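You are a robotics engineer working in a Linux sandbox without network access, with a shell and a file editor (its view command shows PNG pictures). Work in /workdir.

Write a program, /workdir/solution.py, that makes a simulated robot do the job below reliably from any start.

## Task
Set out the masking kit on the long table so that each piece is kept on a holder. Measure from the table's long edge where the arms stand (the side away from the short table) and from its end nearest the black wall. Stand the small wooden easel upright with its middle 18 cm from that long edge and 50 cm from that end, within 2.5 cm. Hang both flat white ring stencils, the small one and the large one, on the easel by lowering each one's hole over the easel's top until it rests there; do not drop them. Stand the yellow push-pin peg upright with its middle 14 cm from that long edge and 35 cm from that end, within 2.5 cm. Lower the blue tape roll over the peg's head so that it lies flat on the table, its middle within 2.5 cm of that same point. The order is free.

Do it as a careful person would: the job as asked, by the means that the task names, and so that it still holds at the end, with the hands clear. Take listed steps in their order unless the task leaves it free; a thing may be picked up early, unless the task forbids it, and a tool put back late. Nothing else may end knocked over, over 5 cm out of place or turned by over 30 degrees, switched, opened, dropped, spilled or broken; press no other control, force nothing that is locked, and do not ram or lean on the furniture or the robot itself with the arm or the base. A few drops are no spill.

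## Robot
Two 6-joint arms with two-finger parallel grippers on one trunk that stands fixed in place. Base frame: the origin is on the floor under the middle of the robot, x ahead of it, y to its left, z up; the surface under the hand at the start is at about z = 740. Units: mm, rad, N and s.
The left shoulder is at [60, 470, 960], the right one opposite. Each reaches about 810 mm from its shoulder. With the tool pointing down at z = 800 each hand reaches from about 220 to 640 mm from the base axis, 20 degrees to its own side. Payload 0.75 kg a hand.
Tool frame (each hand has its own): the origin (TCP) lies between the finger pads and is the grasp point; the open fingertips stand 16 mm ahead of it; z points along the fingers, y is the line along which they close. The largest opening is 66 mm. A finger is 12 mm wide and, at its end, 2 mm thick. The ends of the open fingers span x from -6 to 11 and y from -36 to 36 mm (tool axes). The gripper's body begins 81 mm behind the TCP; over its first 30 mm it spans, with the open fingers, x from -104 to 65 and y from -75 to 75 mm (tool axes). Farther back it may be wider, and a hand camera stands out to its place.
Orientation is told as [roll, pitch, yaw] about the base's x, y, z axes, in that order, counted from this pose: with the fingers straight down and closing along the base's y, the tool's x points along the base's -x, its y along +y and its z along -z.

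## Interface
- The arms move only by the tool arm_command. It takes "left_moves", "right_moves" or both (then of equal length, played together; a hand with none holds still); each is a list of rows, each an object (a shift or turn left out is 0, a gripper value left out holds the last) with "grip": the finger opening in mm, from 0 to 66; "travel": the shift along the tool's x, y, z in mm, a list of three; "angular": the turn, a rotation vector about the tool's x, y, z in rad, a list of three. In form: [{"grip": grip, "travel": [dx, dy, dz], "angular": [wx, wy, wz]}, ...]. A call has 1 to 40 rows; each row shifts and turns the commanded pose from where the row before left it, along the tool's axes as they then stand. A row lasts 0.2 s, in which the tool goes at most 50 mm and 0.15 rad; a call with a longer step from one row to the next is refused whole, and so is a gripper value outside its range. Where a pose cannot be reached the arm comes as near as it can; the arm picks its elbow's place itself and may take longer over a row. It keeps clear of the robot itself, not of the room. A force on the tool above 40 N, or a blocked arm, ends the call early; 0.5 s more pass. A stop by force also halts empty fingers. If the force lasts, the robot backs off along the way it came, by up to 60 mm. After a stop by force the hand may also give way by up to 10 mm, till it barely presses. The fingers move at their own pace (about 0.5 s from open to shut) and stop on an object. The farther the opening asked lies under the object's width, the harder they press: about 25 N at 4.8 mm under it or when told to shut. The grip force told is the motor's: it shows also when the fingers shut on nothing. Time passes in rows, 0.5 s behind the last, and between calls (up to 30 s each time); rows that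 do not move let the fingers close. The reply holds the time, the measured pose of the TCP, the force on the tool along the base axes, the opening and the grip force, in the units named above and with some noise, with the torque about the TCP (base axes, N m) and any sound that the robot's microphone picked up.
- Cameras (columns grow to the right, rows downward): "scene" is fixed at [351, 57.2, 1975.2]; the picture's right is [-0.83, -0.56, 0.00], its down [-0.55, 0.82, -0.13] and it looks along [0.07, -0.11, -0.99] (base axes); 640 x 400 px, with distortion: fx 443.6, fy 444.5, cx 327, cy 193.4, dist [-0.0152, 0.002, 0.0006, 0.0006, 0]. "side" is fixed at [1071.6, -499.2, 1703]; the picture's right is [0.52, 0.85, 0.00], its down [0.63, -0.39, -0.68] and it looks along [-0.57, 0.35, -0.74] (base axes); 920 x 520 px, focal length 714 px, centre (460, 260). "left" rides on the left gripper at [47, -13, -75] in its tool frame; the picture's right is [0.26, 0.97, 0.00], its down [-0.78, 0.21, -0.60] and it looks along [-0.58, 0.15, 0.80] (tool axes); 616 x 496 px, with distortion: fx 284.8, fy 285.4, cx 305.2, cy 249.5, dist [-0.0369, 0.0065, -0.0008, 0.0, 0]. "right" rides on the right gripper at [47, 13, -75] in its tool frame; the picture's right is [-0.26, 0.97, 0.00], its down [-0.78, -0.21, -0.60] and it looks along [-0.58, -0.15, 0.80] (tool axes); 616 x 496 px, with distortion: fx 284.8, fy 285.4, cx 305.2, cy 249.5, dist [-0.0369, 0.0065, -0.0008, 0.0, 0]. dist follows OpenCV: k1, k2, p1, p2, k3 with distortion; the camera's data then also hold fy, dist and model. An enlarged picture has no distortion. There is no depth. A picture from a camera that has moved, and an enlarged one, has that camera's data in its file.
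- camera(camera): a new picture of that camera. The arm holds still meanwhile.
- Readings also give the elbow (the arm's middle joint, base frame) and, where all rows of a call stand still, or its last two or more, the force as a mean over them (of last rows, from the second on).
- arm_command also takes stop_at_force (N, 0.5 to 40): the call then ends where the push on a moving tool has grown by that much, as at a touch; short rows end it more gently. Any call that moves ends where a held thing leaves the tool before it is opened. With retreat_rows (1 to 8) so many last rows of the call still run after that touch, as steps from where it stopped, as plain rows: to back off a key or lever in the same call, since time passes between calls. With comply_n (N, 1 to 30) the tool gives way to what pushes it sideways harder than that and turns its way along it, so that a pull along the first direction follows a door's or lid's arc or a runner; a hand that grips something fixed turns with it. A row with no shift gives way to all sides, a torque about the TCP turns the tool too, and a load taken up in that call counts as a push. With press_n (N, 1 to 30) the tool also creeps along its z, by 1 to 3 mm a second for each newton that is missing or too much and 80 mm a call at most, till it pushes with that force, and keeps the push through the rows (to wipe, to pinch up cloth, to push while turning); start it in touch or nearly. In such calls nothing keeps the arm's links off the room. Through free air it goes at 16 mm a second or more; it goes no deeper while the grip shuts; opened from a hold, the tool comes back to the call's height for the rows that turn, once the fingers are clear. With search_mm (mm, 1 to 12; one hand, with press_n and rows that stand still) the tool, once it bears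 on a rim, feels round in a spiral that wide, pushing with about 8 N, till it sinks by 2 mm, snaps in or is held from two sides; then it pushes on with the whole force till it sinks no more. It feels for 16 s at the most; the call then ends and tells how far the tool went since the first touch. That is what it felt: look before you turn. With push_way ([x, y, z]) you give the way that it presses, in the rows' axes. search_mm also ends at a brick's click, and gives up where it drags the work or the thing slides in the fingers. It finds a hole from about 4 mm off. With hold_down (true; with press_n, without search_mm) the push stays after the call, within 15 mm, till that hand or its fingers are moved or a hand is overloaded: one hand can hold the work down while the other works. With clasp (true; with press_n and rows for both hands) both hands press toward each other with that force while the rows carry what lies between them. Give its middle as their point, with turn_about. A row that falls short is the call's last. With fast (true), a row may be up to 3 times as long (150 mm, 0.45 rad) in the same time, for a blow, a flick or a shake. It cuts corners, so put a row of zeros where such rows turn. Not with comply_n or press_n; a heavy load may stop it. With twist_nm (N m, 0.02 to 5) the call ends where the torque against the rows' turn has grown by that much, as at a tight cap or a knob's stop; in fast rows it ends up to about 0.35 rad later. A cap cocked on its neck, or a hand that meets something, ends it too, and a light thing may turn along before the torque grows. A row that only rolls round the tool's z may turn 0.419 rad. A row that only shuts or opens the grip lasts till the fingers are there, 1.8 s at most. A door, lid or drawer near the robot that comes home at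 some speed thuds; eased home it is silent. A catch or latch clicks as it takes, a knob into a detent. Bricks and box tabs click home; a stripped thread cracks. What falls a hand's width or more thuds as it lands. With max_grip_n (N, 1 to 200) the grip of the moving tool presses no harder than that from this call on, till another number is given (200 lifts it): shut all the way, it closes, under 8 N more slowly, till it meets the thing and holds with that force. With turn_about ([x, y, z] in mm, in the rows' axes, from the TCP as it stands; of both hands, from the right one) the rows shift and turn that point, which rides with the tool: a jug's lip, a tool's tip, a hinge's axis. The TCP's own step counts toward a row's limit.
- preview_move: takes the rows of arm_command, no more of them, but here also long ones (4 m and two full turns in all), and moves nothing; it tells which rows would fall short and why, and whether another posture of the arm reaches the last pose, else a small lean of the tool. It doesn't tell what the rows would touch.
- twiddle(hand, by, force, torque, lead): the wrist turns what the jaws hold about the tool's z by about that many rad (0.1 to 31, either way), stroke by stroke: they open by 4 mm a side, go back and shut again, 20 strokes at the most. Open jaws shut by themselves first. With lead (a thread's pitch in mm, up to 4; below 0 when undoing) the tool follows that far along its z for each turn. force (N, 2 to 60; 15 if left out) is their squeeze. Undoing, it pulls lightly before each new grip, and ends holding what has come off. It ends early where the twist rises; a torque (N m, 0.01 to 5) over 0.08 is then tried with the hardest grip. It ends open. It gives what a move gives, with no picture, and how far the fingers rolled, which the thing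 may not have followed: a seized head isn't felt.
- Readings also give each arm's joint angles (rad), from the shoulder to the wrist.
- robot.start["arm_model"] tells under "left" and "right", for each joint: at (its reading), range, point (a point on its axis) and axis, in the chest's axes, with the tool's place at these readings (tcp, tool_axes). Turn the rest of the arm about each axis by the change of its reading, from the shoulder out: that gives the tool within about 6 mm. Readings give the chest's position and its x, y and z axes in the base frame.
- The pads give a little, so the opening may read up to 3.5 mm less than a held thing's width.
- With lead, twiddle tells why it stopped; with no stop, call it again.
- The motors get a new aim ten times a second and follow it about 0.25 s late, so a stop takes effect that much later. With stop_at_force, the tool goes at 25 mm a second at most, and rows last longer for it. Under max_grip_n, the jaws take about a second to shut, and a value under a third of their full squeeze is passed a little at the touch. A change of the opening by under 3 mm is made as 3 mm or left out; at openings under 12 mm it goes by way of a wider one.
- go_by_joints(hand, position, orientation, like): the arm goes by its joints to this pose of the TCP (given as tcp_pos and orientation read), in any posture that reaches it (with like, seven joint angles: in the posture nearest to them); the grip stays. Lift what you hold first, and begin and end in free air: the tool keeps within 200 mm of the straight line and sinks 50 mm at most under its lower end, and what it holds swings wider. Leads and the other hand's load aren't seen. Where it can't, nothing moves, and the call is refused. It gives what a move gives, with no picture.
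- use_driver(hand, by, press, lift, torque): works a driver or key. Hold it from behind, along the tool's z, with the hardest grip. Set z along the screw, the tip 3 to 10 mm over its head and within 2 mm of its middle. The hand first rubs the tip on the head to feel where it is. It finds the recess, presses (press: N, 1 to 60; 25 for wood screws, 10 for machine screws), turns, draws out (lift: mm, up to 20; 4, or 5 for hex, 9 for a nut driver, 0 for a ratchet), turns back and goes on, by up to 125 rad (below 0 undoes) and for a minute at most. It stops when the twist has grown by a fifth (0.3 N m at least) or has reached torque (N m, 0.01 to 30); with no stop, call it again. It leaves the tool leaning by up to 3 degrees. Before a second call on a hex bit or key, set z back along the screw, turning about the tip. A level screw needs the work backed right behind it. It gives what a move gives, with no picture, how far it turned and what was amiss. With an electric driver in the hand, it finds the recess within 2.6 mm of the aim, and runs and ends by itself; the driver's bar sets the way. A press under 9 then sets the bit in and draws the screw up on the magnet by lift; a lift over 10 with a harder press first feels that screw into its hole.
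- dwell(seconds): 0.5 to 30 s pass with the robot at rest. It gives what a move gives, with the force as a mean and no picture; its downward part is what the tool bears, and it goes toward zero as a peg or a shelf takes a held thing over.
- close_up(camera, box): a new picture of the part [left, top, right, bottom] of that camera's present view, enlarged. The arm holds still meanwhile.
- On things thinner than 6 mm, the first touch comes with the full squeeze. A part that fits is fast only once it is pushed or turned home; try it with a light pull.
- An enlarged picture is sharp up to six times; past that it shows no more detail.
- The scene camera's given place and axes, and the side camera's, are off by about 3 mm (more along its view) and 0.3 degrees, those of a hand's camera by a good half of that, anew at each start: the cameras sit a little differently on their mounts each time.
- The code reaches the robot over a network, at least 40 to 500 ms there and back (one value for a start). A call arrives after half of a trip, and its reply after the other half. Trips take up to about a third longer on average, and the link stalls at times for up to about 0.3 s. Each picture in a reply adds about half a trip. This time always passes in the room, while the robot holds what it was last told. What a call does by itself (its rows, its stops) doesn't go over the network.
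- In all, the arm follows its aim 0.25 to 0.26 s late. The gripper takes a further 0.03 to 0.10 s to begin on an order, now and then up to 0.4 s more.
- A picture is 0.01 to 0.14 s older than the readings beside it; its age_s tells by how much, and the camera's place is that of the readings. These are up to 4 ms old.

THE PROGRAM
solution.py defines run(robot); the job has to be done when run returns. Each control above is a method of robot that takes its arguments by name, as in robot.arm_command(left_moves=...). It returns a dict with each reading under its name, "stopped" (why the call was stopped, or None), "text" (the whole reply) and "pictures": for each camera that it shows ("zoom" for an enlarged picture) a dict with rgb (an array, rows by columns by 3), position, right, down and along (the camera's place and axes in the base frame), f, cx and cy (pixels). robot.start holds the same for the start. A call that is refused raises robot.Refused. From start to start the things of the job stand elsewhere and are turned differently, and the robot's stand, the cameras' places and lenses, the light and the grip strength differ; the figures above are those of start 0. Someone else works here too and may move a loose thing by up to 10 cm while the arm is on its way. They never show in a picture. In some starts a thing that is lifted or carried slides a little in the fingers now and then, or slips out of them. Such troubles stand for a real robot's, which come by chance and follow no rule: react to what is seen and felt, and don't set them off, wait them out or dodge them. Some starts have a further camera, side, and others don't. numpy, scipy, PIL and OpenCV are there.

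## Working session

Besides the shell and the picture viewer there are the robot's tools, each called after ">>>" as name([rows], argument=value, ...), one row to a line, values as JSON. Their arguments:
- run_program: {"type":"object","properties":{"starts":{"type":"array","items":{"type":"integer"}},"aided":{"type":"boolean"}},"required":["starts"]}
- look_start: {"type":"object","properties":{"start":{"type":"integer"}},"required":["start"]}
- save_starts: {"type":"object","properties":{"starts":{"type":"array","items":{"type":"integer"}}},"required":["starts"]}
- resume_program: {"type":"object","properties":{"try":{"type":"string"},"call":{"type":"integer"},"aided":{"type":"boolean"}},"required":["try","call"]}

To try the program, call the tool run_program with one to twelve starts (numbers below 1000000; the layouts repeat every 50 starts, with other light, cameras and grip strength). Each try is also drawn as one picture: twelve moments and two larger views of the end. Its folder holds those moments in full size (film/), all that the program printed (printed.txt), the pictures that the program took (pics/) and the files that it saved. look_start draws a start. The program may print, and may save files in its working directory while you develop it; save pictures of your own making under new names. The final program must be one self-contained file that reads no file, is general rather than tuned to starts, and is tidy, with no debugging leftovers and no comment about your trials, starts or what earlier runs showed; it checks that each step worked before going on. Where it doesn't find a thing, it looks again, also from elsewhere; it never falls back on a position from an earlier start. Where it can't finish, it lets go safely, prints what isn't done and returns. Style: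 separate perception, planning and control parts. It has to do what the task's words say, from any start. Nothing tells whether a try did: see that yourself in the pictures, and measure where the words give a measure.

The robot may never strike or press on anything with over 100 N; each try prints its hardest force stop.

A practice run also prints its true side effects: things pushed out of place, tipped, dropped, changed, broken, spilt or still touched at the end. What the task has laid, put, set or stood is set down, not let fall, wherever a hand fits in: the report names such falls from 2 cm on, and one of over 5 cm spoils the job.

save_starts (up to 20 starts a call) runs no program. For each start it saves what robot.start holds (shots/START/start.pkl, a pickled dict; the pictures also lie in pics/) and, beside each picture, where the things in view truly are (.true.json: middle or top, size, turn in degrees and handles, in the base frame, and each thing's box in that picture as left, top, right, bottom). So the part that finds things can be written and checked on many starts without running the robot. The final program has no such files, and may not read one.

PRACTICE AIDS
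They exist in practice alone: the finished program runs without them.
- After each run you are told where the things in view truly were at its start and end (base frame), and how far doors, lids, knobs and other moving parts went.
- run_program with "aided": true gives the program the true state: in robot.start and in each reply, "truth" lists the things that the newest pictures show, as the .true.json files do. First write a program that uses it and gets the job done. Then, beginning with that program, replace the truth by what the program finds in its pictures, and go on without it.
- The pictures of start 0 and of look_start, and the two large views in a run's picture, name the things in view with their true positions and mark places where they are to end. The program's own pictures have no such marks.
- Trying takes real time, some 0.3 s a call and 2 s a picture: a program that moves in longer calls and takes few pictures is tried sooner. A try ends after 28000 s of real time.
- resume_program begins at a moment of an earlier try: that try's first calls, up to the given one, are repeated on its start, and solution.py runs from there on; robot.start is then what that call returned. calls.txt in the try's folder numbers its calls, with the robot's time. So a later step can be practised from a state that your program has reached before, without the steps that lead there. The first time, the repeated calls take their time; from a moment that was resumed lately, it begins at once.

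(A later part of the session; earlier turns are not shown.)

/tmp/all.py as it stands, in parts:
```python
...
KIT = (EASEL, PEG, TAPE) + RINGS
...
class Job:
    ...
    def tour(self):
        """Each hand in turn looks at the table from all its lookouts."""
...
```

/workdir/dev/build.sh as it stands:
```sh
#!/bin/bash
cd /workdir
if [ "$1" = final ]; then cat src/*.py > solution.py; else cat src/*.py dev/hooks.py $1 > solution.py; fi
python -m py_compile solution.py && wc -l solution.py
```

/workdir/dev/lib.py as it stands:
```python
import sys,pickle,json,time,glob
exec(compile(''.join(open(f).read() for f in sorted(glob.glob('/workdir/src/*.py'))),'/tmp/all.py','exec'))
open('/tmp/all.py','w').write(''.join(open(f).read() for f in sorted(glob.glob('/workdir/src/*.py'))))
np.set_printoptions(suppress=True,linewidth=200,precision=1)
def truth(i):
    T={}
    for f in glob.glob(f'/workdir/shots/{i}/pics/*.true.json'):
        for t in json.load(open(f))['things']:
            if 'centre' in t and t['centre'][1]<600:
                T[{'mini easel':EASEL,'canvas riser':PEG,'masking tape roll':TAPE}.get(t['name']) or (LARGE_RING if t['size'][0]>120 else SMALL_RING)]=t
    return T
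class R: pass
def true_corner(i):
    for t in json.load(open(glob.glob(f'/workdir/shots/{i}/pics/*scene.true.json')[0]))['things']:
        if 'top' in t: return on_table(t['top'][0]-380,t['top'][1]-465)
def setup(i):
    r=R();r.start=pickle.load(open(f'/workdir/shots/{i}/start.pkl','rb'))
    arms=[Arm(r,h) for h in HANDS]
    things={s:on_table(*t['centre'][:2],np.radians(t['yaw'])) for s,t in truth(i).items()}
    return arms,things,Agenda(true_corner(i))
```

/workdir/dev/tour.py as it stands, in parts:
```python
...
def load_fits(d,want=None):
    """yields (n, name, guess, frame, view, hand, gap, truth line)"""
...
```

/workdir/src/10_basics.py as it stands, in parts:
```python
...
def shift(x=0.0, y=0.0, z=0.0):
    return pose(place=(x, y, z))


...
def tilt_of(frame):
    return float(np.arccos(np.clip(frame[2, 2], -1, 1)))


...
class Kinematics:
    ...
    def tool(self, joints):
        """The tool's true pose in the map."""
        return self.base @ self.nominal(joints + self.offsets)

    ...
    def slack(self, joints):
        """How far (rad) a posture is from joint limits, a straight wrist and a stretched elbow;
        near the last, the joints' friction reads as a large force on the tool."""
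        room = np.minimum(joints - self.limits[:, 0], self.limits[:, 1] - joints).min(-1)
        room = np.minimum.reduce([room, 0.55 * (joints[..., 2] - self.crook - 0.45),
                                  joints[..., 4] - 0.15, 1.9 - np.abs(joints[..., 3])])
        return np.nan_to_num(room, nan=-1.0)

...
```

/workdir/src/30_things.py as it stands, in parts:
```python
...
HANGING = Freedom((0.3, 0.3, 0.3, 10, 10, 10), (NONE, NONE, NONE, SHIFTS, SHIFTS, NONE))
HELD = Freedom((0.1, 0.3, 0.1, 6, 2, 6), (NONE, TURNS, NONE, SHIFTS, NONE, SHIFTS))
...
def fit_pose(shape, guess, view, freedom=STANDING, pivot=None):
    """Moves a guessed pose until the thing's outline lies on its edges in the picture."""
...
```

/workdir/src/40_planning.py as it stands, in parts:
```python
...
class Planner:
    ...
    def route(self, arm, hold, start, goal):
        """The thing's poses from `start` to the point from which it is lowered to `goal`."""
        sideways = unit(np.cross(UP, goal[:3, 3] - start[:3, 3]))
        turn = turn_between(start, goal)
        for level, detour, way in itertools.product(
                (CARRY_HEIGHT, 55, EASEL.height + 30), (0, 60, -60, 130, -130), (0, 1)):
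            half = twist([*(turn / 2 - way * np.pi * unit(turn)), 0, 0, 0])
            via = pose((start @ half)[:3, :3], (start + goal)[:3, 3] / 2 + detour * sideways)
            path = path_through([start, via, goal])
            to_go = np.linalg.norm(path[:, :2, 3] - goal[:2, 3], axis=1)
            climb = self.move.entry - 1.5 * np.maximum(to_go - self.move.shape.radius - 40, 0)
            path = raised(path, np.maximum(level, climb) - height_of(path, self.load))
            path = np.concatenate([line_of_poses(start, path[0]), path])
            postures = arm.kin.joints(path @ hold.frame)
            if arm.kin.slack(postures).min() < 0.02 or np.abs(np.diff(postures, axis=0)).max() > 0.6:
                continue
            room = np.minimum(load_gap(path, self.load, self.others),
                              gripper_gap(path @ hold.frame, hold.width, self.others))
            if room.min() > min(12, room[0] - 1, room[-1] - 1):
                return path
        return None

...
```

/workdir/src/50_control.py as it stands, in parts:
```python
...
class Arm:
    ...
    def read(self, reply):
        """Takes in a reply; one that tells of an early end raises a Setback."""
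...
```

```bash
cd /workdir; python - <<'EOF'
s=open('src/40_planning.py').read()
a='''            if arm.kin.slack(postures).min() < 0.02 or np.abs(np.diff(postures, axis=0)).max() > 0.6:
                continue
'''
b='''            slack = arm.kin.slack(postures)
            if (slack.min() < np.clip(min(slack[0], slack[-1]) - 0.03, 0, 0.12)
                    or np.abs(np.diff(postures, axis=0)).max() > 0.6):
                continue
'''
assert a in s; open('src/40_planning.py','w').write(s.replace(a,b))
EOF
python dev/t_plan.py 18 6 12 28; cat > dev/t_fit.py <<'EOF'
exec(open('/workdir/dev/tour.py').read())
SH={s.name:s for s in KIT}
d=f'/workdir/runs/{sys.argv[1]}'
for n,name,guess,frame,v,h,gap,l in load_fits(d):
    t=time.time()
    if h and frame[2,3]>745: s=fit_pose(SH[name],guess,v,HELD,v.tool@shift(3,0,8));k='held'
    elif frame[2,3]>752: s=fit_pose(SH[name],guess,v,HANGING);k='hang'
    else: s=fit_pose(SH[name],guess,v);k='stand'
    print(n,name,k,h,f'{s.support:.2f} {s.visible:.2f}',re.search(r'sup ([\d.]+)',l).group(1),s.frame[:3,3]-[0,0,740],'d',s.frame[:3,3]-frame[:3,3],f'tilt {np.degrees(tilt_of(s.frame)):.1f} {time.time()-t:.2f}s')
EOF
python dev/t_fit.py 008_start0; dev/build.sh
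```

```text
18 [] easel:l30/0 c0.3+0.4 b0.9 | peg:l22/50 c1.3+0.0 b0.8 | tape :r13/0 c0.0+1.0 b1.2 | large:l20/0 c0.0+3.4 b1.4 | small:l20/0 c0.0+2.6 b0.9
6 [] easel:l7/65 c1.6+1.3 b0.8 | peg:r22/20 c0.0+0.0 b1.1 | tape :r13/0 c0.0+1.0 b1.4 | large:l20/0 c0.0+3.4 b1.2 | small:r20/0 c0.3+2.2 b0.9
12 [] easel:l7/50 c1.7+0.0 b0.7 | peg:r22/0 c0.4+0.0 b0.9 | tape :r13/0 c0.0+1.0 b1.1 | large:l20/30 c0.0+3.1 b1.0 | small:l20/0 c0.0+2.2 b1.2
28 [] easel:l7/50 c0.4+0.0 b0.9 | peg:r22/0 c0.6+0.0 b0.9 | tape :r13/0 c0.0+1.0 b1.1 | large:l20/0 c0.0+4.4 b0.8 | small:l20/0 c0.0+2.7 b1.0
1 small ring stand None 1.00 1.00 1.00 [266.3 103.2   0.2] d [-0.   0.   0.6] tilt 0.0 0.05s
2 large ring stand None 0.99 1.00 0.99 [271.8 252.   -0.4] d [0.  0.  0.3] tilt 0.1 0.05s
3 tape roll stand None 0.97 1.00 0.73 [ 471.1 -357.7    0.4] d [ 0.  -0.3  0.2] tilt 0.1 0.05s
4 peg stand None 1.00 1.00 0.97 [ 616.2 -341.4   -0.1] d [ 0.1 -0.3  0. ] tilt 0.1 0.04s
5 easel stand None 0.97 0.77 0.95 [566.5  63.4   0.1] d [-0.5 -1.3  0.1] tilt 0.3 0.06s
6 easel stand left 0.92 0.71 0.86 [565.7  62.2   1.3] d [ 0.6 -5.   0.8] tilt 0.1 0.08s
7 easel stand left 0.96 0.56 0.89 [565.7  61.9   1.1] d [ 0.6 -4.4  1.4] tilt 0.1 0.07s
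8 easel stand left 0.97 0.51 0.87 [565.5  62.    0.9] d [ 0.7 -3.9  1.7] tilt 0.2 0.06s
9 easel held left 1.00 0.37 0.94 [565.9  59.9  23.7] d [ 1.2 -3.2  2.6] tilt 2.0 0.12s
10 easel held left 1.00 0.37 0.90 [414.4  25.9  29.2] d [-0.2 -2.4  2.4] tilt 0.8 0.12s
11 easel held left 1.00 0.37 0.92 [415.5  27.   13.9] d [-0.1 -2.3  2.4] tilt 1.6 0.11s
12 small ring stand None 1.00 1.00 1.00 [266.3 103.2   0.1] d [-0.   0.   0.5] tilt 0.0 0.10s
13 large ring stand None 1.00 1.00 0.97 [271.8 252.   -0.3] d [0.  0.  0.4] tilt 0.1 0.09s
14 tape roll stand None 0.97 1.00 0.74 [ 471.2 -357.7    0.5] d [ 0.  -0.3  0.2] tilt 0.1 0.10s
15 peg stand None 1.00 1.00 0.97 [ 616.1 -341.3   -0.1] d [ 0.1 -0.2  0.1] tilt 0.1 0.08s
16 easel stand None 0.95 0.79 0.98 [412.1  30.7   0.2] d [-1.5 -0.9  0.1] tilt 0.3 0.12s
17 peg stand right 1.00 1.00 0.97 [ 613.3 -340.9   -0.6] d [0.  0.5 0.2] tilt 0.1 0.08s
18 peg stand right 1.00 1.00 1.00 [ 613.4 -340.7   -0.3] d [0.  0.4 0.9] tilt 0.1 0.07s
19 peg stand right 1.00 1.00 1.00 [ 613.4 -340.6    0. ] d [0.  0.6 1.3] tilt 0.0 0.07s
20 peg held right 1.00 0.62 1.00 [ 614.8 -340.6   24.4] d [-0.   0.9  1.2] tilt 0.4 0.08s
21 peg held right 1.00 0.68 1.00 [ 375.1 -122.5   25.9] d [-0.7  0.3  0.7] tilt 3.3 0.08s
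22 peg held right 1.00 0.68 1.00 [ 374.9 -122.5   12. ] d [-0.7  0.4  0.9] tilt 3.1 0.07s
23 small ring stand None 1.00 1.00 1.00 [266.3 103.2   0.1] d [-0.   0.   0.5] tilt 0.0 0.09s
24 large ring stand None 1.00 1.00 0.98 [271.8 252.   -0.3] d [0.  0.  0.4] tilt 0.1 0.10s
25 tape roll stand None 0.97 1.00 0.73 [ 471.2 -357.7    0.5] d [ 0.  -0.3  0.2] tilt 0.1 0.10s
26 peg stand None 1.00 1.00 1.00 [ 375.9 -125.    -0. ] d [-0.  -0.   0.1] tilt 0.1 0.06s
27 easel stand None 0.95 0.79 0.98 [412.1  30.6   0.2] d [-1.5 -0.8  0.1] tilt 0.3 0.11s
28 tape roll stand right 1.00 0.78 0.77 [ 470.2 -355.7    0.8] d [ 0.8 -0.5  0.4] tilt 0.1 0.09s
29 tape roll stand right 1.00 0.62 0.78 [ 470.5 -355.1    1.2] d [ 0.8 -0.5  1. ] tilt 0.1 0.08s
30 tape roll stand right 1.00 0.55 0.80 [ 470.2 -354.9    0.8] d [ 0.4 -1.1  0.2] tilt 0.1 0.08s
31 tape roll held right 1.00 0.42 0.89 [ 472.4 -356.8   23.2] d [-0.2 -0.2 -0.3] tilt 0.5 0.10s
32 tape roll held right 1.00 0.42 0.89 [ 375.9 -130.6   44.1] d [ 0.1 -0.3 -0.3] tilt 2.3 0.09s
33 peg stand None 0.20 1.00 0.00 [ 375.9 -124.9   -0. ] d [-0.  0. -0.] tilt 0.0 0.07s
34 tape roll held right 1.00 0.42 0.91 [ 376.5 -130.6   13.2] d [ 0.  -0.1 -0.5] tilt 2.4 0.09s
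35 small ring stand None 1.00 1.00 1.00 [266.3 103.2   0.1] d [-0.   0.   0.5] tilt 0.0 0.08s
36 large ring stand None 1.00 1.00 0.98 [271.8 252.   -0.3] d [0.  0.  0.4] tilt 0.1 0.08s
37 tape roll stand None 0.99 1.00 0.86 [ 380.8 -130.9    0.2] d [-0.1 -0.1 -0.1] tilt 0.1 0.08s
38 peg stand None 1.00 1.00 1.00 [ 376.  -125.3   -0. ] d [-0.   0.2  0.1] tilt 0.1 0.06s
39 easel stand None 0.95 0.79 0.98 [412.1  30.7   0.2] d [-1.5 -0.8  0.1] tilt 0.3 0.10s
40 large ring stand left 0.99 0.82 0.99 [272.  249.8  -1. ] d [ 0.1 -0.2  0.9] tilt 0.1 0.08s
41 large ring stand left 0.98 0.69 0.98 [272.3 249.1  -1.2] d [-0.  -0.2  0.8] tilt 0.1 0.08s
42 large ring stand left 0.95 0.67 0.97 [272.1 248.9  -1. ] d [-0.1 -0.2  0.8] tilt 0.1 0.08s
43 large ring held left 1.00 0.42 0.90 [283.6 249.1  23.4] d [ 0.6 -1.6  2.1] tilt 0.3 0.11s
44 large ring held left 1.00 0.42 1.00 [411.9  33.4 170.5] d [-0.4  0.1  0.3] tilt 8.0 0.11s
45 easel stand None 0.74 0.80 0.99 [411.9  30.7   0.1] d [-1.4 -1.   0.1] tilt 0.2 0.10s
46 large ring held left 0.90 0.42 0.90 [411.2  33.6  57. ] d [-0.7  0.1  0.7] tilt 8.4 0.09s
47 small ring stand None 1.00 1.00 1.00 [266.3 103.2   0.2] d [-0.   0.   0.5] tilt 0.0 0.08s
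48 large ring hang None 1.00 1.00 1.00 [413.2  32.8  39. ] d [-0.2  0.3  5.5] tilt 9.3 0.10s
49 tape roll stand None 0.99 1.00 0.80 [ 380.6 -130.9    0.3] d [-0.1 -0.1 -0.1] tilt 0.1 0.08s
50 peg stand None 1.00 1.00 1.00 [ 376.  -125.3   -0. ] d [-0.   0.2  0.1] tilt 0.1 0.06s
51 easel stand None 0.75 0.80 1.00 [411.3  31.2   0.1] d [-1.6 -0.8  0.1] tilt 0.2 0.12s
52 small ring stand left 1.00 0.82 1.00 [266.5 100.5   0.4] d [0.1 0.2 1.2] tilt 0.1 0.08s
53 small ring stand left 1.00 0.65 1.00 [266.9 100.   -0.1] d [0.2 0.2 1.1] tilt 0.1 0.08s
54 small ring stand left 1.00 0.61 1.00 [266.8 100.1  -0. ] d [0.2 0.2 1.1] tilt 0.0 0.08s
55 small ring held left 0.98 0.44 0.98 [265.6  99.4  25.5] d [0.2 0.2 0.9] tilt 0.7 0.10s
56 small ring held left 0.95 0.44 0.95 [417.9  37.7 173.2] d [0.2 0.6 0.8] tilt 16.0 0.09s
57 easel stand None 0.47 0.79 0.31 [411.3  31.4   0. ] d [8.2 2.1 0. ] tilt 0.2 0.10s
58 small ring held left 0.95 0.44 0.95 [418.2  36.8  94.7] d [0.2 0.5 0.7] tilt 16.9 0.10s
59 small ring hang None 1.00 1.00 1.00 [416.4  37.2  77.5] d [-0.   0.3  3.5] tilt 12.9 0.08s
60 large ring hang None 0.61 1.00 1.00 [412.5  34.3  38.8] d [-0.3  0.1  5.9] tilt 6.3 0.11s
61 tape roll stand None 1.00 1.00 0.81 [ 380.6 -130.9    0.3] d [-0.1 -0.1 -0. ] tilt 0.1 0.08s
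62 peg stand None 1.00 1.00 1.00 [ 376.  -125.3   -0. ] d [-0.   0.2  0.1] tilt 0.1 0.06s
63 easel stand None 0.57 0.79 1.00 [410.5  33.    0. ] d [-1.5 -0.8  0.1] tilt 0.1 0.10s
1593 solution.py
```

>>> run_program(starts=[2,3,5,6,7,8,9,10,11,12,13,18], aided=true)

```text
start 2: the program ran to its end; ended at 13 s after 7 calls; force stops 0; side effects: none; picture: runs/009_start2/film.png
truly, at the start (base frame, mm): mini easel middle [447.0, 189.0, 810.0], turned -75.0 degrees; long table far end top [605.0, 55.0, 740.0], turned -90.0 degrees; circle stencil middle [260.0, 161.0, 742.0], turned 180.0 degrees; circle stencil middle [265.0, 310.0, 742.0], turned 180.0 degrees; canvas riser middle [528.0, 8.0, 755.0], turned -179.0 degrees; masking tape roll middle [280.0, -120.0, 752.0], turned -52.0 degrees
truly, at the end (base frame, mm): mini easel middle [447.0, 189.0, 810.0], turned -75.0 degrees; long table far end top [605.0, 55.0, 740.0], turned -90.0 degrees; circle stencil middle [260.0, 161.0, 742.0], turned 180.0 degrees; circle stencil middle [265.0, 310.0, 742.0], turned 180.0 degrees; canvas riser middle [528.0, 8.0, 755.0], turned -179.0 degrees; masking tape roll middle [280.0, -120.0, 752.0], turned -52.0 degrees; paper towel middle [894.0, 493.0, 914.0], its own corners [[890.0, 593.0, 862.0], [883.0, 394.0, 860.0], [899.0, 393.0, 967.0], [904.0, 591.0, 969.0]], 28% lying open
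Traceback (most recent call last):
  File "solution.py", line 1590, in run
    try: job.run()
         ~~~~~~~^^
  File "solution.py", line 1496, in run
    self.learn_table()
    ~~~~~~~~~~~~~~~~^^
  File "solution.py", line 1547, in g
    r = f(self, *a, **k)
  File "solution.py", line 1317, in learn_table
    for arm, view in self.tour():
                     ~~~~~~~~~^^
  File "solution.py", line 1308, in tour
    arm.jump(arm.kin.solve(tool))
    ~~~~~~~~^^^^^^^^^^^^^^^^^^^^^
  File "solution.py", line 1213, in jump
    self.read(self.robot.go_by_joints(
              ~~~~~~~~~~~~~~~~~~~~~~~^
  File "solution.py", line 1582, in g
    line = ' '.join(f"{t['name'][:6]}{[int(c) for c in t['centre']]} y{t.get('yaw'):.0f} t{t.get('tilt')}" for t in tr if 'centre' in t and t['centre'][1] < 600)
  File "solution.py", line 1582, in <genexpr>
    line = ' '.join(f"{t['name'][:6]}{[int(c) for c in t['centre']]} y{t.get('yaw'):.0f} t{t.get('tilt')}" for t in tr if 'centre' in t and t['centre'][1] < 600)
                                                                      ^^^^^^^^^^^^^^^^^^
TypeError: unsupported format string passed to NoneType.__format__

start 3: the program ran to its end; ended at 11 s after 7 calls; force stops 0; side effects: none; picture: runs/009_start3/film.png
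truly, at the start (base frame, mm): mini easel middle [529.0, -36.0, 810.0], turned -158.0 degrees; long table far end top [655.0, 5.0, 740.0], turned -90.0 degrees; circle stencil middle [310.0, 111.0, 742.0], turned 180.0 degrees; circle stencil middle [315.0, 260.0, 742.0], turned 180.0 degrees; canvas riser middle [416.0, -272.0, 755.0], turned 0.0 degrees; masking tape roll middle [510.0, -366.0, 752.0], turned -122.0 degrees
truly, at the end (base frame, mm): mini easel middle [529.0, -36.0, 810.0], turned -158.0 degrees; long table far end top [655.0, 5.0, 740.0], turned -90.0 degrees; circle stencil middle [310.0, 111.0, 742.0], turned 180.0 degrees; circle stencil middle [315.0, 260.0, 742.0], turned 180.0 degrees; canvas riser middle [416.0, -272.0, 755.0], turned 0.0 degrees; masking tape roll middle [510.0, -366.0, 752.0], turned -122.0 degrees; paper towel middle [944.0, 276.0, 914.0], its own corners [[940.0, 376.0, 862.0], [932.0, 177.0, 860.0], [949.0, 177.0, 967.0], [954.0, 374.0, 969.0]], 29% lying open; paper towel dispenser middle [938.0, 278.0, 837.0], turned 176.0 degrees
Traceback (most recent call last):
  File "solution.py", line 1590, in run
    try: job.run()
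         ~~~~~~~^^
  File "solution.py", line 1496, in run
    self.learn_table()
    ~~~~~~~~~~~~~~~~^^
  File "solution.py", line 1547, in g
    r = f(self, *a, **k)
  File "solution.py", line 1317, in learn_table
    for arm, view in self.tour():
                     ~~~~~~~~~^^
  File "solution.py", line 1308, in tour
    arm.jump(arm.kin.solve(tool))
    ~~~~~~~~^^^^^^^^^^^^^^^^^^^^^
  File "solution.py", line 1213, in jump
    self.read(self.robot.go_by_joints(
              ~~~~~~~~~~~~~~~~~~~~~~~^
  File "solution.py", line 1582, in g
    line = ' '.join(f"{t['name'][:6]}{[int(c) for c in t['centre']]} y{t.get('yaw'):.0f} t{t.get('tilt')}" for t in tr if 'centre' in t and t['centre'][1] < 600)
  File "solution.py", line 1582, in <genexpr>
    line = ' '.join(f"{t['name'][:6]}{[int(c) for c in t['centre']]} y{t.get('yaw'):.0f} t{t.get('tilt')}" for t in tr if 'centre' in t and t['centre'][1] < 600)
                                                                      ^^^^^^^^^^^^^^^^^^
TypeError: unsupported format string passed to NoneType.__format__

start 5: the program ran to its end; ended at 277 s after 222 calls; force stops 0; side effects: none; picture: runs/009_start5/film.png
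truly, at the start (base frame, mm): mini easel middle [555.0, -97.0, 810.0], turned 159.0 degrees; long table far end top [705.0, 5.0, 740.0], turned -90.0 degrees; circle stencil middle [360.0, 111.0, 742.0], turned 180.0 degrees; circle stencil middle [365.0, 260.0, 742.0], turned 180.0 degrees; canvas riser middle [709.0, -305.0, 755.0], turned -173.0 degrees; masking tape roll middle [513.0, -279.0, 752.0], turned 14.0 degrees
truly, at the end (base frame, mm): mini easel middle [512.0, 34.0, 810.0], turned 168.0 degrees; long table far end top [705.0, 5.0, 740.0], turned -90.0 degrees; circle stencil middle [512.0, 41.0, 817.0], turned -129.0 degrees; circle stencil middle [513.0, 36.0, 775.0], turned 122.0 degrees; canvas riser middle [470.0, -111.0, 755.0], turned -173.0 degrees; masking tape roll middle [465.0, -112.0, 752.0], turned 34.0 degrees
Done.

start 6: the program ran to its end; ended at 8 s after 7 calls; force stops 0; side effects: none; picture: runs/009_start6/film.png
truly, at the start (base frame, mm): mini easel middle [657.0, 92.0, 810.0], turned -39.0 degrees; long table far end top [605.0, -45.0, 740.0], turned -90.0 degrees; circle stencil middle [260.0, 61.0, 742.0], turned 180.0 degrees; circle stencil middle [265.0, 210.0, 742.0], turned 180.0 degrees; canvas riser middle [564.0, -184.0, 755.0], turned 69.0 degrees; masking tape roll middle [428.0, -304.0, 752.0], turned -98.0 degrees; paint cup middle [560.0, 800.0, 783.0], turned -25.0 degrees; paint cup middle [560.0, 900.0, 783.0], turned 75.0 degrees; canvas riser middle [620.0, 722.0, 755.0], turned -180.0 degrees
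truly, at the end (base frame, mm): mini easel middle [657.0, 92.0, 810.0], turned -39.0 degrees; long table far end top [605.0, -45.0, 740.0], turned -90.0 degrees; circle stencil middle [260.0, 61.0, 742.0], turned 180.0 degrees; circle stencil middle [265.0, 210.0, 742.0], turned 180.0 degrees; canvas riser middle [564.0, -184.0, 755.0], turned 69.0 degrees; masking tape roll middle [428.0, -304.0, 752.0], turned -98.0 degrees; paper towel middle [894.0, 414.0, 914.0], its own corners [[890.0, 514.0, 862.0], [882.0, 315.0, 860.0], [899.0, 315.0, 967.0], [904.0, 512.0, 969.0]], 27% lying open; paper towel dispenser middle [888.0, 416.0, 837.0], turned 176.0 degrees
Traceback (most recent call last):
  File "solution.py", line 1590, in run
    try: job.run()
         ~~~~~~~^^
  File "solution.py", line 1496, in run
    self.learn_table()
    ~~~~~~~~~~~~~~~~^^
  File "solution.py", line 1547, in g
    r = f(self, *a, **k)
  File "solution.py", line 1317, in learn_table
    for arm, view in self.tour():
                     ~~~~~~~~~^^
  File "solution.py", line 1308, in tour
    arm.jump(arm.kin.solve(tool))
    ~~~~~~~~^^^^^^^^^^^^^^^^^^^^^
  File "solution.py", line 1213, in jump
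    self.read(self.robot.go_by_joints(
              ~~~~~~~~~~~~~~~~~~~~~~~^
  File "solution.py", line 1582, in g
    line = ' '.join(f"{t['name'][:6]}{[int(c) for c in t['centre']]} y{t.get('yaw'):.0f} t{t.get('tilt')}" for t in tr if 'centre' in t and t['centre'][1] < 600)
  File "solution.py", line 1582, in <genexpr>
    line = ' '.join(f"{t['name'][:6]}{[int(c) for c in t['centre']]} y{t.get('yaw'):.0f} t{t.get('tilt')}" for t in tr if 'centre' in t and t['centre'][1] < 600)
                                                                      ^^^^^^^^^^^^^^^^^^
TypeError: unsupported format string passed to NoneType.__format__

start 7: the program ran to its end; ended at 276 s after 228 calls; force stops 0; side effects: none; picture: runs/009_start7/film.png
truly, at the start (base frame, mm): mini easel middle [585.0, -28.0, 810.0], turned 54.0 degrees; long table far end top [705.0, 5.0, 740.0], turned -90.0 degrees; circle stencil middle [360.0, 111.0, 742.0], turned 180.0 degrees; circle stencil middle [365.0, 260.0, 742.0], turned 180.0 degrees; canvas riser middle [542.0, -142.0, 755.0], turned -72.0 degrees; masking tape roll middle [401.0, -268.0, 752.0], turned 108.0 degrees
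truly, at the end (base frame, mm): mini easel middle [504.0, 49.0, 810.0], turned 57.0 degrees; long table far end top [705.0, 5.0, 740.0], turned -90.0 degrees; circle stencil middle [507.0, 48.0, 817.0], turned -162.0 degrees; circle stencil middle [504.0, 48.0, 774.0], turned -127.0 degrees; canvas riser middle [465.0, -112.0, 755.0], turned -71.0 degrees; masking tape roll middle [466.0, -117.0, 752.0], turned 123.0 degrees
Done.

start 8: the program ran to its end; ended at 10 s after 7 calls; force stops 0; side effects: none; picture: runs/009_start8/film.png
truly, at the start (base frame, mm): mini easel middle [610.0, 96.0, 810.0], turned -51.0 degrees; long table far end top [605.0, 55.0, 740.0], turned -90.0 degrees; circle stencil middle [260.0, 161.0, 742.0], turned 180.0 degrees; circle stencil middle [265.0, 310.0, 742.0], turned 180.0 degrees; canvas riser middle [531.0, -138.0, 755.0], turned -167.0 degrees; masking tape roll middle [322.0, -198.0, 752.0], turned 68.0 degrees
truly, at the end (base frame, mm): mini easel middle [610.0, 96.0, 810.0], turned -51.0 degrees; long table far end top [605.0, 55.0, 740.0], turned -90.0 degrees; circle stencil middle [260.0, 161.0, 742.0], turned 180.0 degrees; circle stencil middle [265.0, 310.0, 742.0], turned 180.0 degrees; canvas riser middle [531.0, -138.0, 755.0], turned -167.0 degrees; masking tape roll middle [322.0, -198.0, 752.0], turned 68.0 degrees; paper towel middle [894.0, 369.0, 914.0], its own corners [[890.0, 469.0, 862.0], [883.0, 270.0, 860.0], [899.0, 269.0, 967.0], [904.0, 467.0, 969.0]], 29% lying open; paper towel dispenser middle [888.0, 371.0, 837.0], turned 176.0 degrees
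Traceback (most recent call last):
  File "solution.py", line 1590, in run
    try: job.run()
         ~~~~~~~^^
  File "solution.py", line 1496, in run
    self.learn_table()
    ~~~~~~~~~~~~~~~~^^
  File "solution.py", line 1547, in g
    r = f(self, *a, **k)
  File "solution.py", line 1317, in learn_table
    for arm, view in self.tour():
                     ~~~~~~~~~^^
  File "solution.py", line 1308, in tour
    arm.jump(arm.kin.solve(tool))
    ~~~~~~~~^^^^^^^^^^^^^^^^^^^^^
  File "solution.py", line 1213, in jump
    self.read(self.robot.go_by_joints(
              ~~~~~~~~~~~~~~~~~~~~~~~^
  File "solution.py", line 1582, in g
    line = ' '.join(f"{t['name'][:6]}{[int(c) for c in t['centre']]} y{t.get('yaw'):.0f} t{t.get('tilt')}" for t in tr if 'centre' in t and t['centre'][1] < 600)
  File "solution.py", line 1582, in <genexpr>
    line = ' '.join(f"{t['name'][:6]}{[int(c) for c in t['centre']]} y{t.get('yaw'):.0f} t{t.get('tilt')}" for t in tr if 'centre' in t and t['centre'][1] < 600)
                                                                      ^^^^^^^^^^^^^^^^^^
TypeError: unsupported format string passed to NoneType.__format__

start 9: the program ran to its end; ended at 10 s after 7 calls; force stops 0; side effects: none; picture: runs/009_start9/film.png
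truly, at the start (base frame, mm): mini easel middle [567.0, 139.0, 810.0], turned -132.0 degrees; long table far end top [605.0, -45.0, 740.0], turned -90.0 degrees; circle stencil middle [260.0, 61.0, 742.0], turned 180.0 degrees; circle stencil middle [265.0, 210.0, 742.0], turned 180.0 degrees; canvas riser middle [432.0, -260.0, 755.0], turned 106.0 degrees; masking tape roll middle [340.0, -262.0, 752.0], turned -91.0 degrees
truly, at the end (base frame, mm): mini easel middle [567.0, 139.0, 810.0], turned -132.0 degrees; long table far end top [605.0, -45.0, 740.0], turned -90.0 degrees; circle stencil middle [260.0, 61.0, 742.0], turned 180.0 degrees; circle stencil middle [265.0, 210.0, 742.0], turned 180.0 degrees; canvas riser middle [432.0, -260.0, 755.0], turned 106.0 degrees; masking tape roll middle [340.0, -262.0, 752.0], turned -91.0 degrees; paper towel middle [850.0, 359.0, 914.0], its own corners [[846.0, 459.0, 862.0], [839.0, 260.0, 860.0], [855.0, 259.0, 967.0], [860.0, 457.0, 969.0]], 27% lying open; paper towel dispenser middle [844.0, 361.0, 837.0], turned 176.0 degrees
Traceback (most recent call last):
  File "solution.py", line 1590, in run
    try: job.run()
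         ~~~~~~~^^
  File "solution.py", line 1496, in run
    self.learn_table()
    ~~~~~~~~~~~~~~~~^^
  File "solution.py", line 1547, in g
    r = f(self, *a, **k)
  File "solution.py", line 1317, in learn_table
    for arm, view in self.tour():
                     ~~~~~~~~~^^
  File "solution.py", line 1308, in tour
    arm.jump(arm.kin.solve(tool))
    ~~~~~~~~^^^^^^^^^^^^^^^^^^^^^
  File "solution.py", line 1213, in jump
    self.read(self.robot.go_by_joints(
              ~~~~~~~~~~~~~~~~~~~~~~~^
  File "solution.py", line 1582, in g
    line = ' '.join(f"{t['name'][:6]}{[int(c) for c in t['centre']]} y{t.get('yaw'):.0f} t{t.get('tilt')}" for t in tr if 'centre' in t and t['centre'][1] < 600)
  File "solution.py", line 1582, in <genexpr>
    line = ' '.join(f"{t['name'][:6]}{[int(c) for c in t['centre']]} y{t.get('yaw'):.0f} t{t.get('tilt')}" for t in tr if 'centre' in t and t['centre'][1] < 600)
                                                                      ^^^^^^^^^^^^^^^^^^
TypeError: unsupported format string passed to NoneType.__format__

start 10: the program ran to its end; ended at 10 s after 7 calls; force stops 0; side effects: none; picture: runs/009_start10/film.png
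truly, at the start (base frame, mm): mini easel middle [585.0, 2.0, 810.0], turned -64.0 degrees; long table far end top [605.0, 5.0, 740.0], turned -90.0 degrees; circle stencil middle [260.0, 111.0, 742.0], turned 180.0 degrees; circle stencil middle [265.0, 260.0, 742.0], turned 180.0 degrees; canvas riser middle [419.0, -273.0, 755.0], turned 70.0 degrees; masking tape roll middle [337.0, -268.0, 752.0], turned 75.0 degrees
truly, at the end (base frame, mm): mini easel middle [585.0, 2.0, 810.0], turned -64.0 degrees; long table far end top [605.0, 5.0, 740.0], turned -90.0 degrees; circle stencil middle [260.0, 111.0, 742.0], turned 180.0 degrees; circle stencil middle [265.0, 260.0, 742.0], turned 180.0 degrees; canvas riser middle [419.0, -273.0, 755.0], turned 70.0 degrees; masking tape roll middle [337.0, -268.0, 752.0], turned 75.0 degrees; paper towel middle [894.0, 304.0, 914.0], its own corners [[890.0, 404.0, 862.0], [883.0, 205.0, 860.0], [899.0, 204.0, 967.0], [904.0, 402.0, 969.0]], 29% lying open; paper towel dispenser middle [888.0, 306.0, 837.0], turned 176.0 degrees
Traceback (most recent call last):
  File "solution.py", line 1590, in run
    try: job.run()
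         ~~~~~~~^^
  File "solution.py", line 1496, in run
    self.learn_table()
    ~~~~~~~~~~~~~~~~^^
  File "solution.py", line 1547, in g
    r = f(self, *a, **k)
  File "solution.py", line 1317, in learn_table
    for arm, view in self.tour():
                     ~~~~~~~~~^^
  File "solution.py", line 1308, in tour
    arm.jump(arm.kin.solve(tool))
    ~~~~~~~~^^^^^^^^^^^^^^^^^^^^^
  File "solution.py", line 1213, in jump
    self.read(self.robot.go_by_joints(
              ~~~~~~~~~~~~~~~~~~~~~~~^
  File "solution.py", line 1582, in g
    line = ' '.join(f"{t['name'][:6]}{[int(c) for c in t['centre']]} y{t.get('yaw'):.0f} t{t.get('tilt')}" for t in tr if 'centre' in t and t['centre'][1] < 600)
  File "solution.py", line 1582, in <genexpr>
    line = ' '.join(f"{t['name'][:6]}{[int(c) for c in t['centre']]} y{t.get('yaw'):.0f} t{t.get('tilt')}" for t in tr if 'centre' in t and t['centre'][1] < 600)
                                                                      ^^^^^^^^^^^^^^^^^^
TypeError: unsupported format string passed to NoneType.__format__

start 11: the program ran to its end; ended at 51 s after 35 calls; force stops 0; side effects: none; picture: runs/009_start11/film.png
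truly, at the start (base frame, mm): mini easel middle [631.0, 189.0, 810.0], turned 49.0 degrees; long table far end top [705.0, 55.0, 740.0], turned -90.0 degrees; circle stencil middle [360.0, 161.0, 742.0], turned 180.0 degrees; circle stencil middle [365.0, 310.0, 742.0], turned 180.0 degrees; canvas riser middle [687.0, -192.0, 755.0], turned -130.0 degrees; masking tape roll middle [512.0, -340.0, 752.0], turned 92.0 degrees
truly, at the end (base frame, mm): mini easel middle [631.0, 189.0, 810.0], turned 49.0 degrees; long table far end top [705.0, 55.0, 740.0], turned -90.0 degrees; circle stencil middle [360.0, 161.0, 742.0], turned 180.0 degrees; circle stencil middle [365.0, 310.0, 742.0], turned 180.0 degrees; canvas riser middle [687.0, -192.0, 755.0], turned -130.0 degrees; masking tape roll middle [512.0, -340.0, 752.0], turned 92.0 degrees; paper towel middle [994.0, 375.0, 914.0], its own corners [[990.0, 475.0, 862.0], [983.0, 276.0, 860.0], [999.0, 275.0, 967.0], [1004.0, 472.0, 969.0]], 27% lying open
Traceback (most recent call last):
  File "solution.py", line 1590, in run
    try: job.run()
         ~~~~~~~^^
  File "solution.py", line 1501, in run
    self.make_move(*choice)
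    ~~~~~~~~~~~~~~^^^^^^^^^
  File "solution.py", line 1466, in make_move
    self.pick(planner.move.shape, plan)
    ~~~~~~~~~^^^^^^^^^^^^^^^^^^^^^^^^^^
  File "solution.py", line 1401, in pick
    arm.hover(approach)
    ~~~~~~~~~^^^^^^^^^^
  File "solution.py", line 1547, in g
    r = f(self, *a, **k)
  File "solution.py", line 1239, in hover
    self.jump(self.above(posture, self.TRAVEL_HEIGHT))
    ~~~~~~~~~^^^^^^^^^^^^^^^^^^^^^^^^^^^^^^^^^^^^^^^^^
  File "solution.py", line 1213, in jump
    self.read(self.robot.go_by_joints(
              ~~~~~~~~~~~~~~~~~~~~~~~^
  File "solution.py", line 1582, in g
    line = ' '.join(f"{t['name'][:6]}{[int(c) for c in t['centre']]} y{t.get('yaw'):.0f} t{t.get('tilt')}" for t in tr if 'centre' in t and t['centre'][1] < 600)
  File "solution.py", line 1582, in <genexpr>
    line = ' '.join(f"{t['name'][:6]}{[int(c) for c in t['centre']]} y{t.get('yaw'):.0f} t{t.get('tilt')}" for t in tr if 'centre' in t and t['centre'][1] < 600)
                                                                      ^^^^^^^^^^^^^^^^^^
TypeError: unsupported format string passed to NoneType.__format__

start 12: the program ran to its end; ended at 10 s after 7 calls; force stops 0; side effects: none; picture: runs/009_start12/film.png
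truly, at the start (base frame, mm): mini easel middle [599.0, 32.0, 810.0], turned -126.0 degrees; long table far end top [655.0, 5.0, 740.0], turned -90.0 degrees; circle stencil middle [310.0, 111.0, 742.0], turned 180.0 degrees; circle stencil middle [315.0, 260.0, 742.0], turned 180.0 degrees; canvas riser middle [521.0, -195.0, 755.0], turned -43.0 degrees; masking tape roll middle [359.0, -323.0, 752.0], turned -21.0 degrees
truly, at the end (base frame, mm): mini easel middle [599.0, 32.0, 810.0], turned -126.0 degrees; long table far end top [655.0, 5.0, 740.0], turned -90.0 degrees; circle stencil middle [310.0, 111.0, 742.0], turned 180.0 degrees; circle stencil middle [315.0, 260.0, 742.0], turned 180.0 degrees; canvas riser middle [521.0, -195.0, 755.0], turned -43.0 degrees; masking tape roll middle [359.0, -323.0, 752.0], turned -21.0 degrees; paper towel middle [944.0, 243.0, 914.0], its own corners [[940.0, 343.0, 862.0], [932.0, 144.0, 860.0], [949.0, 144.0, 967.0], [954.0, 341.0, 969.0]], 28% lying open; paper towel dispenser middle [938.0, 245.0, 837.0], turned 176.0 degrees
Traceback (most recent call last):
  File "solution.py", line 1590, in run
    try: job.run()
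         ~~~~~~~^^
  File "solution.py", line 1496, in run
    self.learn_table()
    ~~~~~~~~~~~~~~~~^^
  File "solution.py", line 1547, in g
    r = f(self, *a, **k)
  File "solution.py", line 1317, in learn_table
    for arm, view in self.tour():
                     ~~~~~~~~~^^
  File "solution.py", line 1308, in tour
    arm.jump(arm.kin.solve(tool))
    ~~~~~~~~^^^^^^^^^^^^^^^^^^^^^
  File "solution.py", line 1213, in jump
    self.read(self.robot.go_by_joints(
              ~~~~~~~~~~~~~~~~~~~~~~~^
  File "solution.py", line 1582, in g
    line = ' '.join(f"{t['name'][:6]}{[int(c) for c in t['centre']]} y{t.get('yaw'):.0f} t{t.get('tilt')}" for t in tr if 'centre' in t and t['centre'][1] < 600)
  File "solution.py", line 1582, in <genexpr>
    line = ' '.join(f"{t['name'][:6]}{[int(c) for c in t['centre']]} y{t.get('yaw'):.0f} t{t.get('tilt')}" for t in tr if 'centre' in t and t['centre'][1] < 600)
                                                                      ^^^^^^^^^^^^^^^^^^
TypeError: unsupported format string passed to NoneType.__format__

start 13: the program ran to its end; ended at 10 s after 7 calls; force stops 0; side effects: none; picture: runs/009_start13/film.png
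truly, at the start (base frame, mm): mini easel middle [576.0, -11.0, 810.0], turned -59.0 degrees; long table far end top [655.0, 5.0, 740.0], turned -90.0 degrees; circle stencil middle [310.0, 111.0, 742.0], turned 180.0 degrees; circle stencil middle [315.0, 260.0, 742.0], turned 180.0 degrees; canvas riser middle [580.0, -139.0, 755.0], turned -146.0 degrees; masking tape roll middle [385.0, -373.0, 752.0], turned -168.0 degrees
truly, at the end (base frame, mm): mini easel middle [576.0, -11.0, 810.0], turned -59.0 degrees; long table far end top [655.0, 5.0, 740.0], turned -90.0 degrees; circle stencil middle [310.0, 111.0, 742.0], turned 180.0 degrees; circle stencil middle [315.0, 260.0, 742.0], turned 180.0 degrees; canvas riser middle [580.0, -139.0, 755.0], turned -146.0 degrees; masking tape roll middle [385.0, -373.0, 752.0], turned -168.0 degrees; paper towel middle [871.0, 409.0, 914.0], its own corners [[867.0, 509.0, 862.0], [860.0, 310.0, 860.0], [876.0, 309.0, 967.0], [881.0, 507.0, 969.0]], 27% lying open; paper towel dispenser middle [865.0, 411.0, 837.0], turned 176.0 degrees
Traceback (most recent call last):
  File "solution.py", line 1590, in run
    try: job.run()
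         ~~~~~~~^^
  File "solution.py", line 1496, in run
    self.learn_table()
    ~~~~~~~~~~~~~~~~^^
  File "solution.py", line 1547, in g
    r = f(self, *a, **k)
  File "solution.py", line 1317, in learn_table
    for arm, view in self.tour():
                     ~~~~~~~~~^^
  File "solution.py", line 1308, in tour
    arm.jump(arm.kin.solve(tool))
    ~~~~~~~~^^^^^^^^^^^^^^^^^^^^^
  File "solution.py", line 1213, in jump
    self.read(self.robot.go_by_joints(
              ~~~~~~~~~~~~~~~~~~~~~~~^
  File "solution.py", line 1582, in g
    line = ' '.join(f"{t['name'][:6]}{[int(c) for c in t['centre']]} y{t.get('yaw'):.0f} t{t.get('tilt')}" for t in tr if 'centre' in t and t['centre'][1] < 600)
  File "solution.py", line 1582, in <genexpr>
    line = ' '.join(f"{t['name'][:6]}{[int(c) for c in t['centre']]} y{t.get('yaw'):.0f} t{t.get('tilt')}" for t in tr if 'centre' in t and t['centre'][1] < 600)
                                                                      ^^^^^^^^^^^^^^^^^^
TypeError: unsupported format string passed to NoneType.__format__

start 18: the program ran to its end; ended at 10 s after 7 calls; force stops 0; side effects: none; picture: runs/009_start18/film.png
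truly, at the start (base frame, mm): mini easel middle [517.0, 250.0, 810.0], turned 137.0 degrees; long table far end top [605.0, 55.0, 740.0], turned -90.0 degrees; circle stencil middle [260.0, 161.0, 742.0], turned 180.0 degrees; circle stencil middle [265.0, 310.0, 742.0], turned 180.0 degrees; canvas riser middle [575.0, 21.0, 755.0], turned 134.0 degrees; masking tape roll middle [384.0, -340.0, 752.0], turned 26.0 degrees
truly, at the end (base frame, mm): mini easel middle [517.0, 250.0, 810.0], turned 137.0 degrees; long table far end top [605.0, 55.0, 740.0], turned -90.0 degrees; circle stencil middle [260.0, 161.0, 742.0], turned 180.0 degrees; circle stencil middle [265.0, 310.0, 742.0], turned 180.0 degrees; canvas riser middle [575.0, 21.0, 755.0], turned 134.0 degrees; masking tape roll middle [384.0, -340.0, 752.0], turned 26.0 degrees; paper towel middle [894.0, 422.0, 914.0], its own corners [[890.0, 522.0, 862.0], [883.0, 323.0, 860.0], [899.0, 322.0, 967.0], [904.0, 520.0, 969.0]], 29% lying open; paper towel dispenser middle [888.0, 424.0, 837.0], turned 176.0 degrees
Traceback (most recent call last):
  File "solution.py", line 1590, in run
    try: job.run()
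         ~~~~~~~^^
  File "solution.py", line 1496, in run
    self.learn_table()
    ~~~~~~~~~~~~~~~~^^
  File "solution.py", line 1547, in g
    r = f(self, *a, **k)
  File "solution.py", line 1317, in learn_table
    for arm, view in self.tour():
                     ~~~~~~~~~^^
  File "solution.py", line 1308, in tour
    arm.jump(arm.kin.solve(tool))
    ~~~~~~~~^^^^^^^^^^^^^^^^^^^^^
  File "solution.py", line 1213, in jump
    self.read(self.robot.go_by_joints(
              ~~~~~~~~~~~~~~~~~~~~~~~^
  File "solution.py", line 1582, in g
    line = ' '.join(f"{t['name'][:6]}{[int(c) for c in t['centre']]} y{t.get('yaw'):.0f} t{t.get('tilt')}" for t in tr if 'centre' in t and t['centre'][1] < 600)
  File "solution.py", line 1582, in <genexpr>
    line = ' '.join(f"{t['name'][:6]}{[int(c) for c in t['centre']]} y{t.get('yaw'):.0f} t{t.get('tilt')}" for t in tr if 'centre' in t and t['centre'][1] < 600)
                                                                      ^^^^^^^^^^^^^^^^^^
TypeError: unsupported format string passed to NoneType.__format__
```

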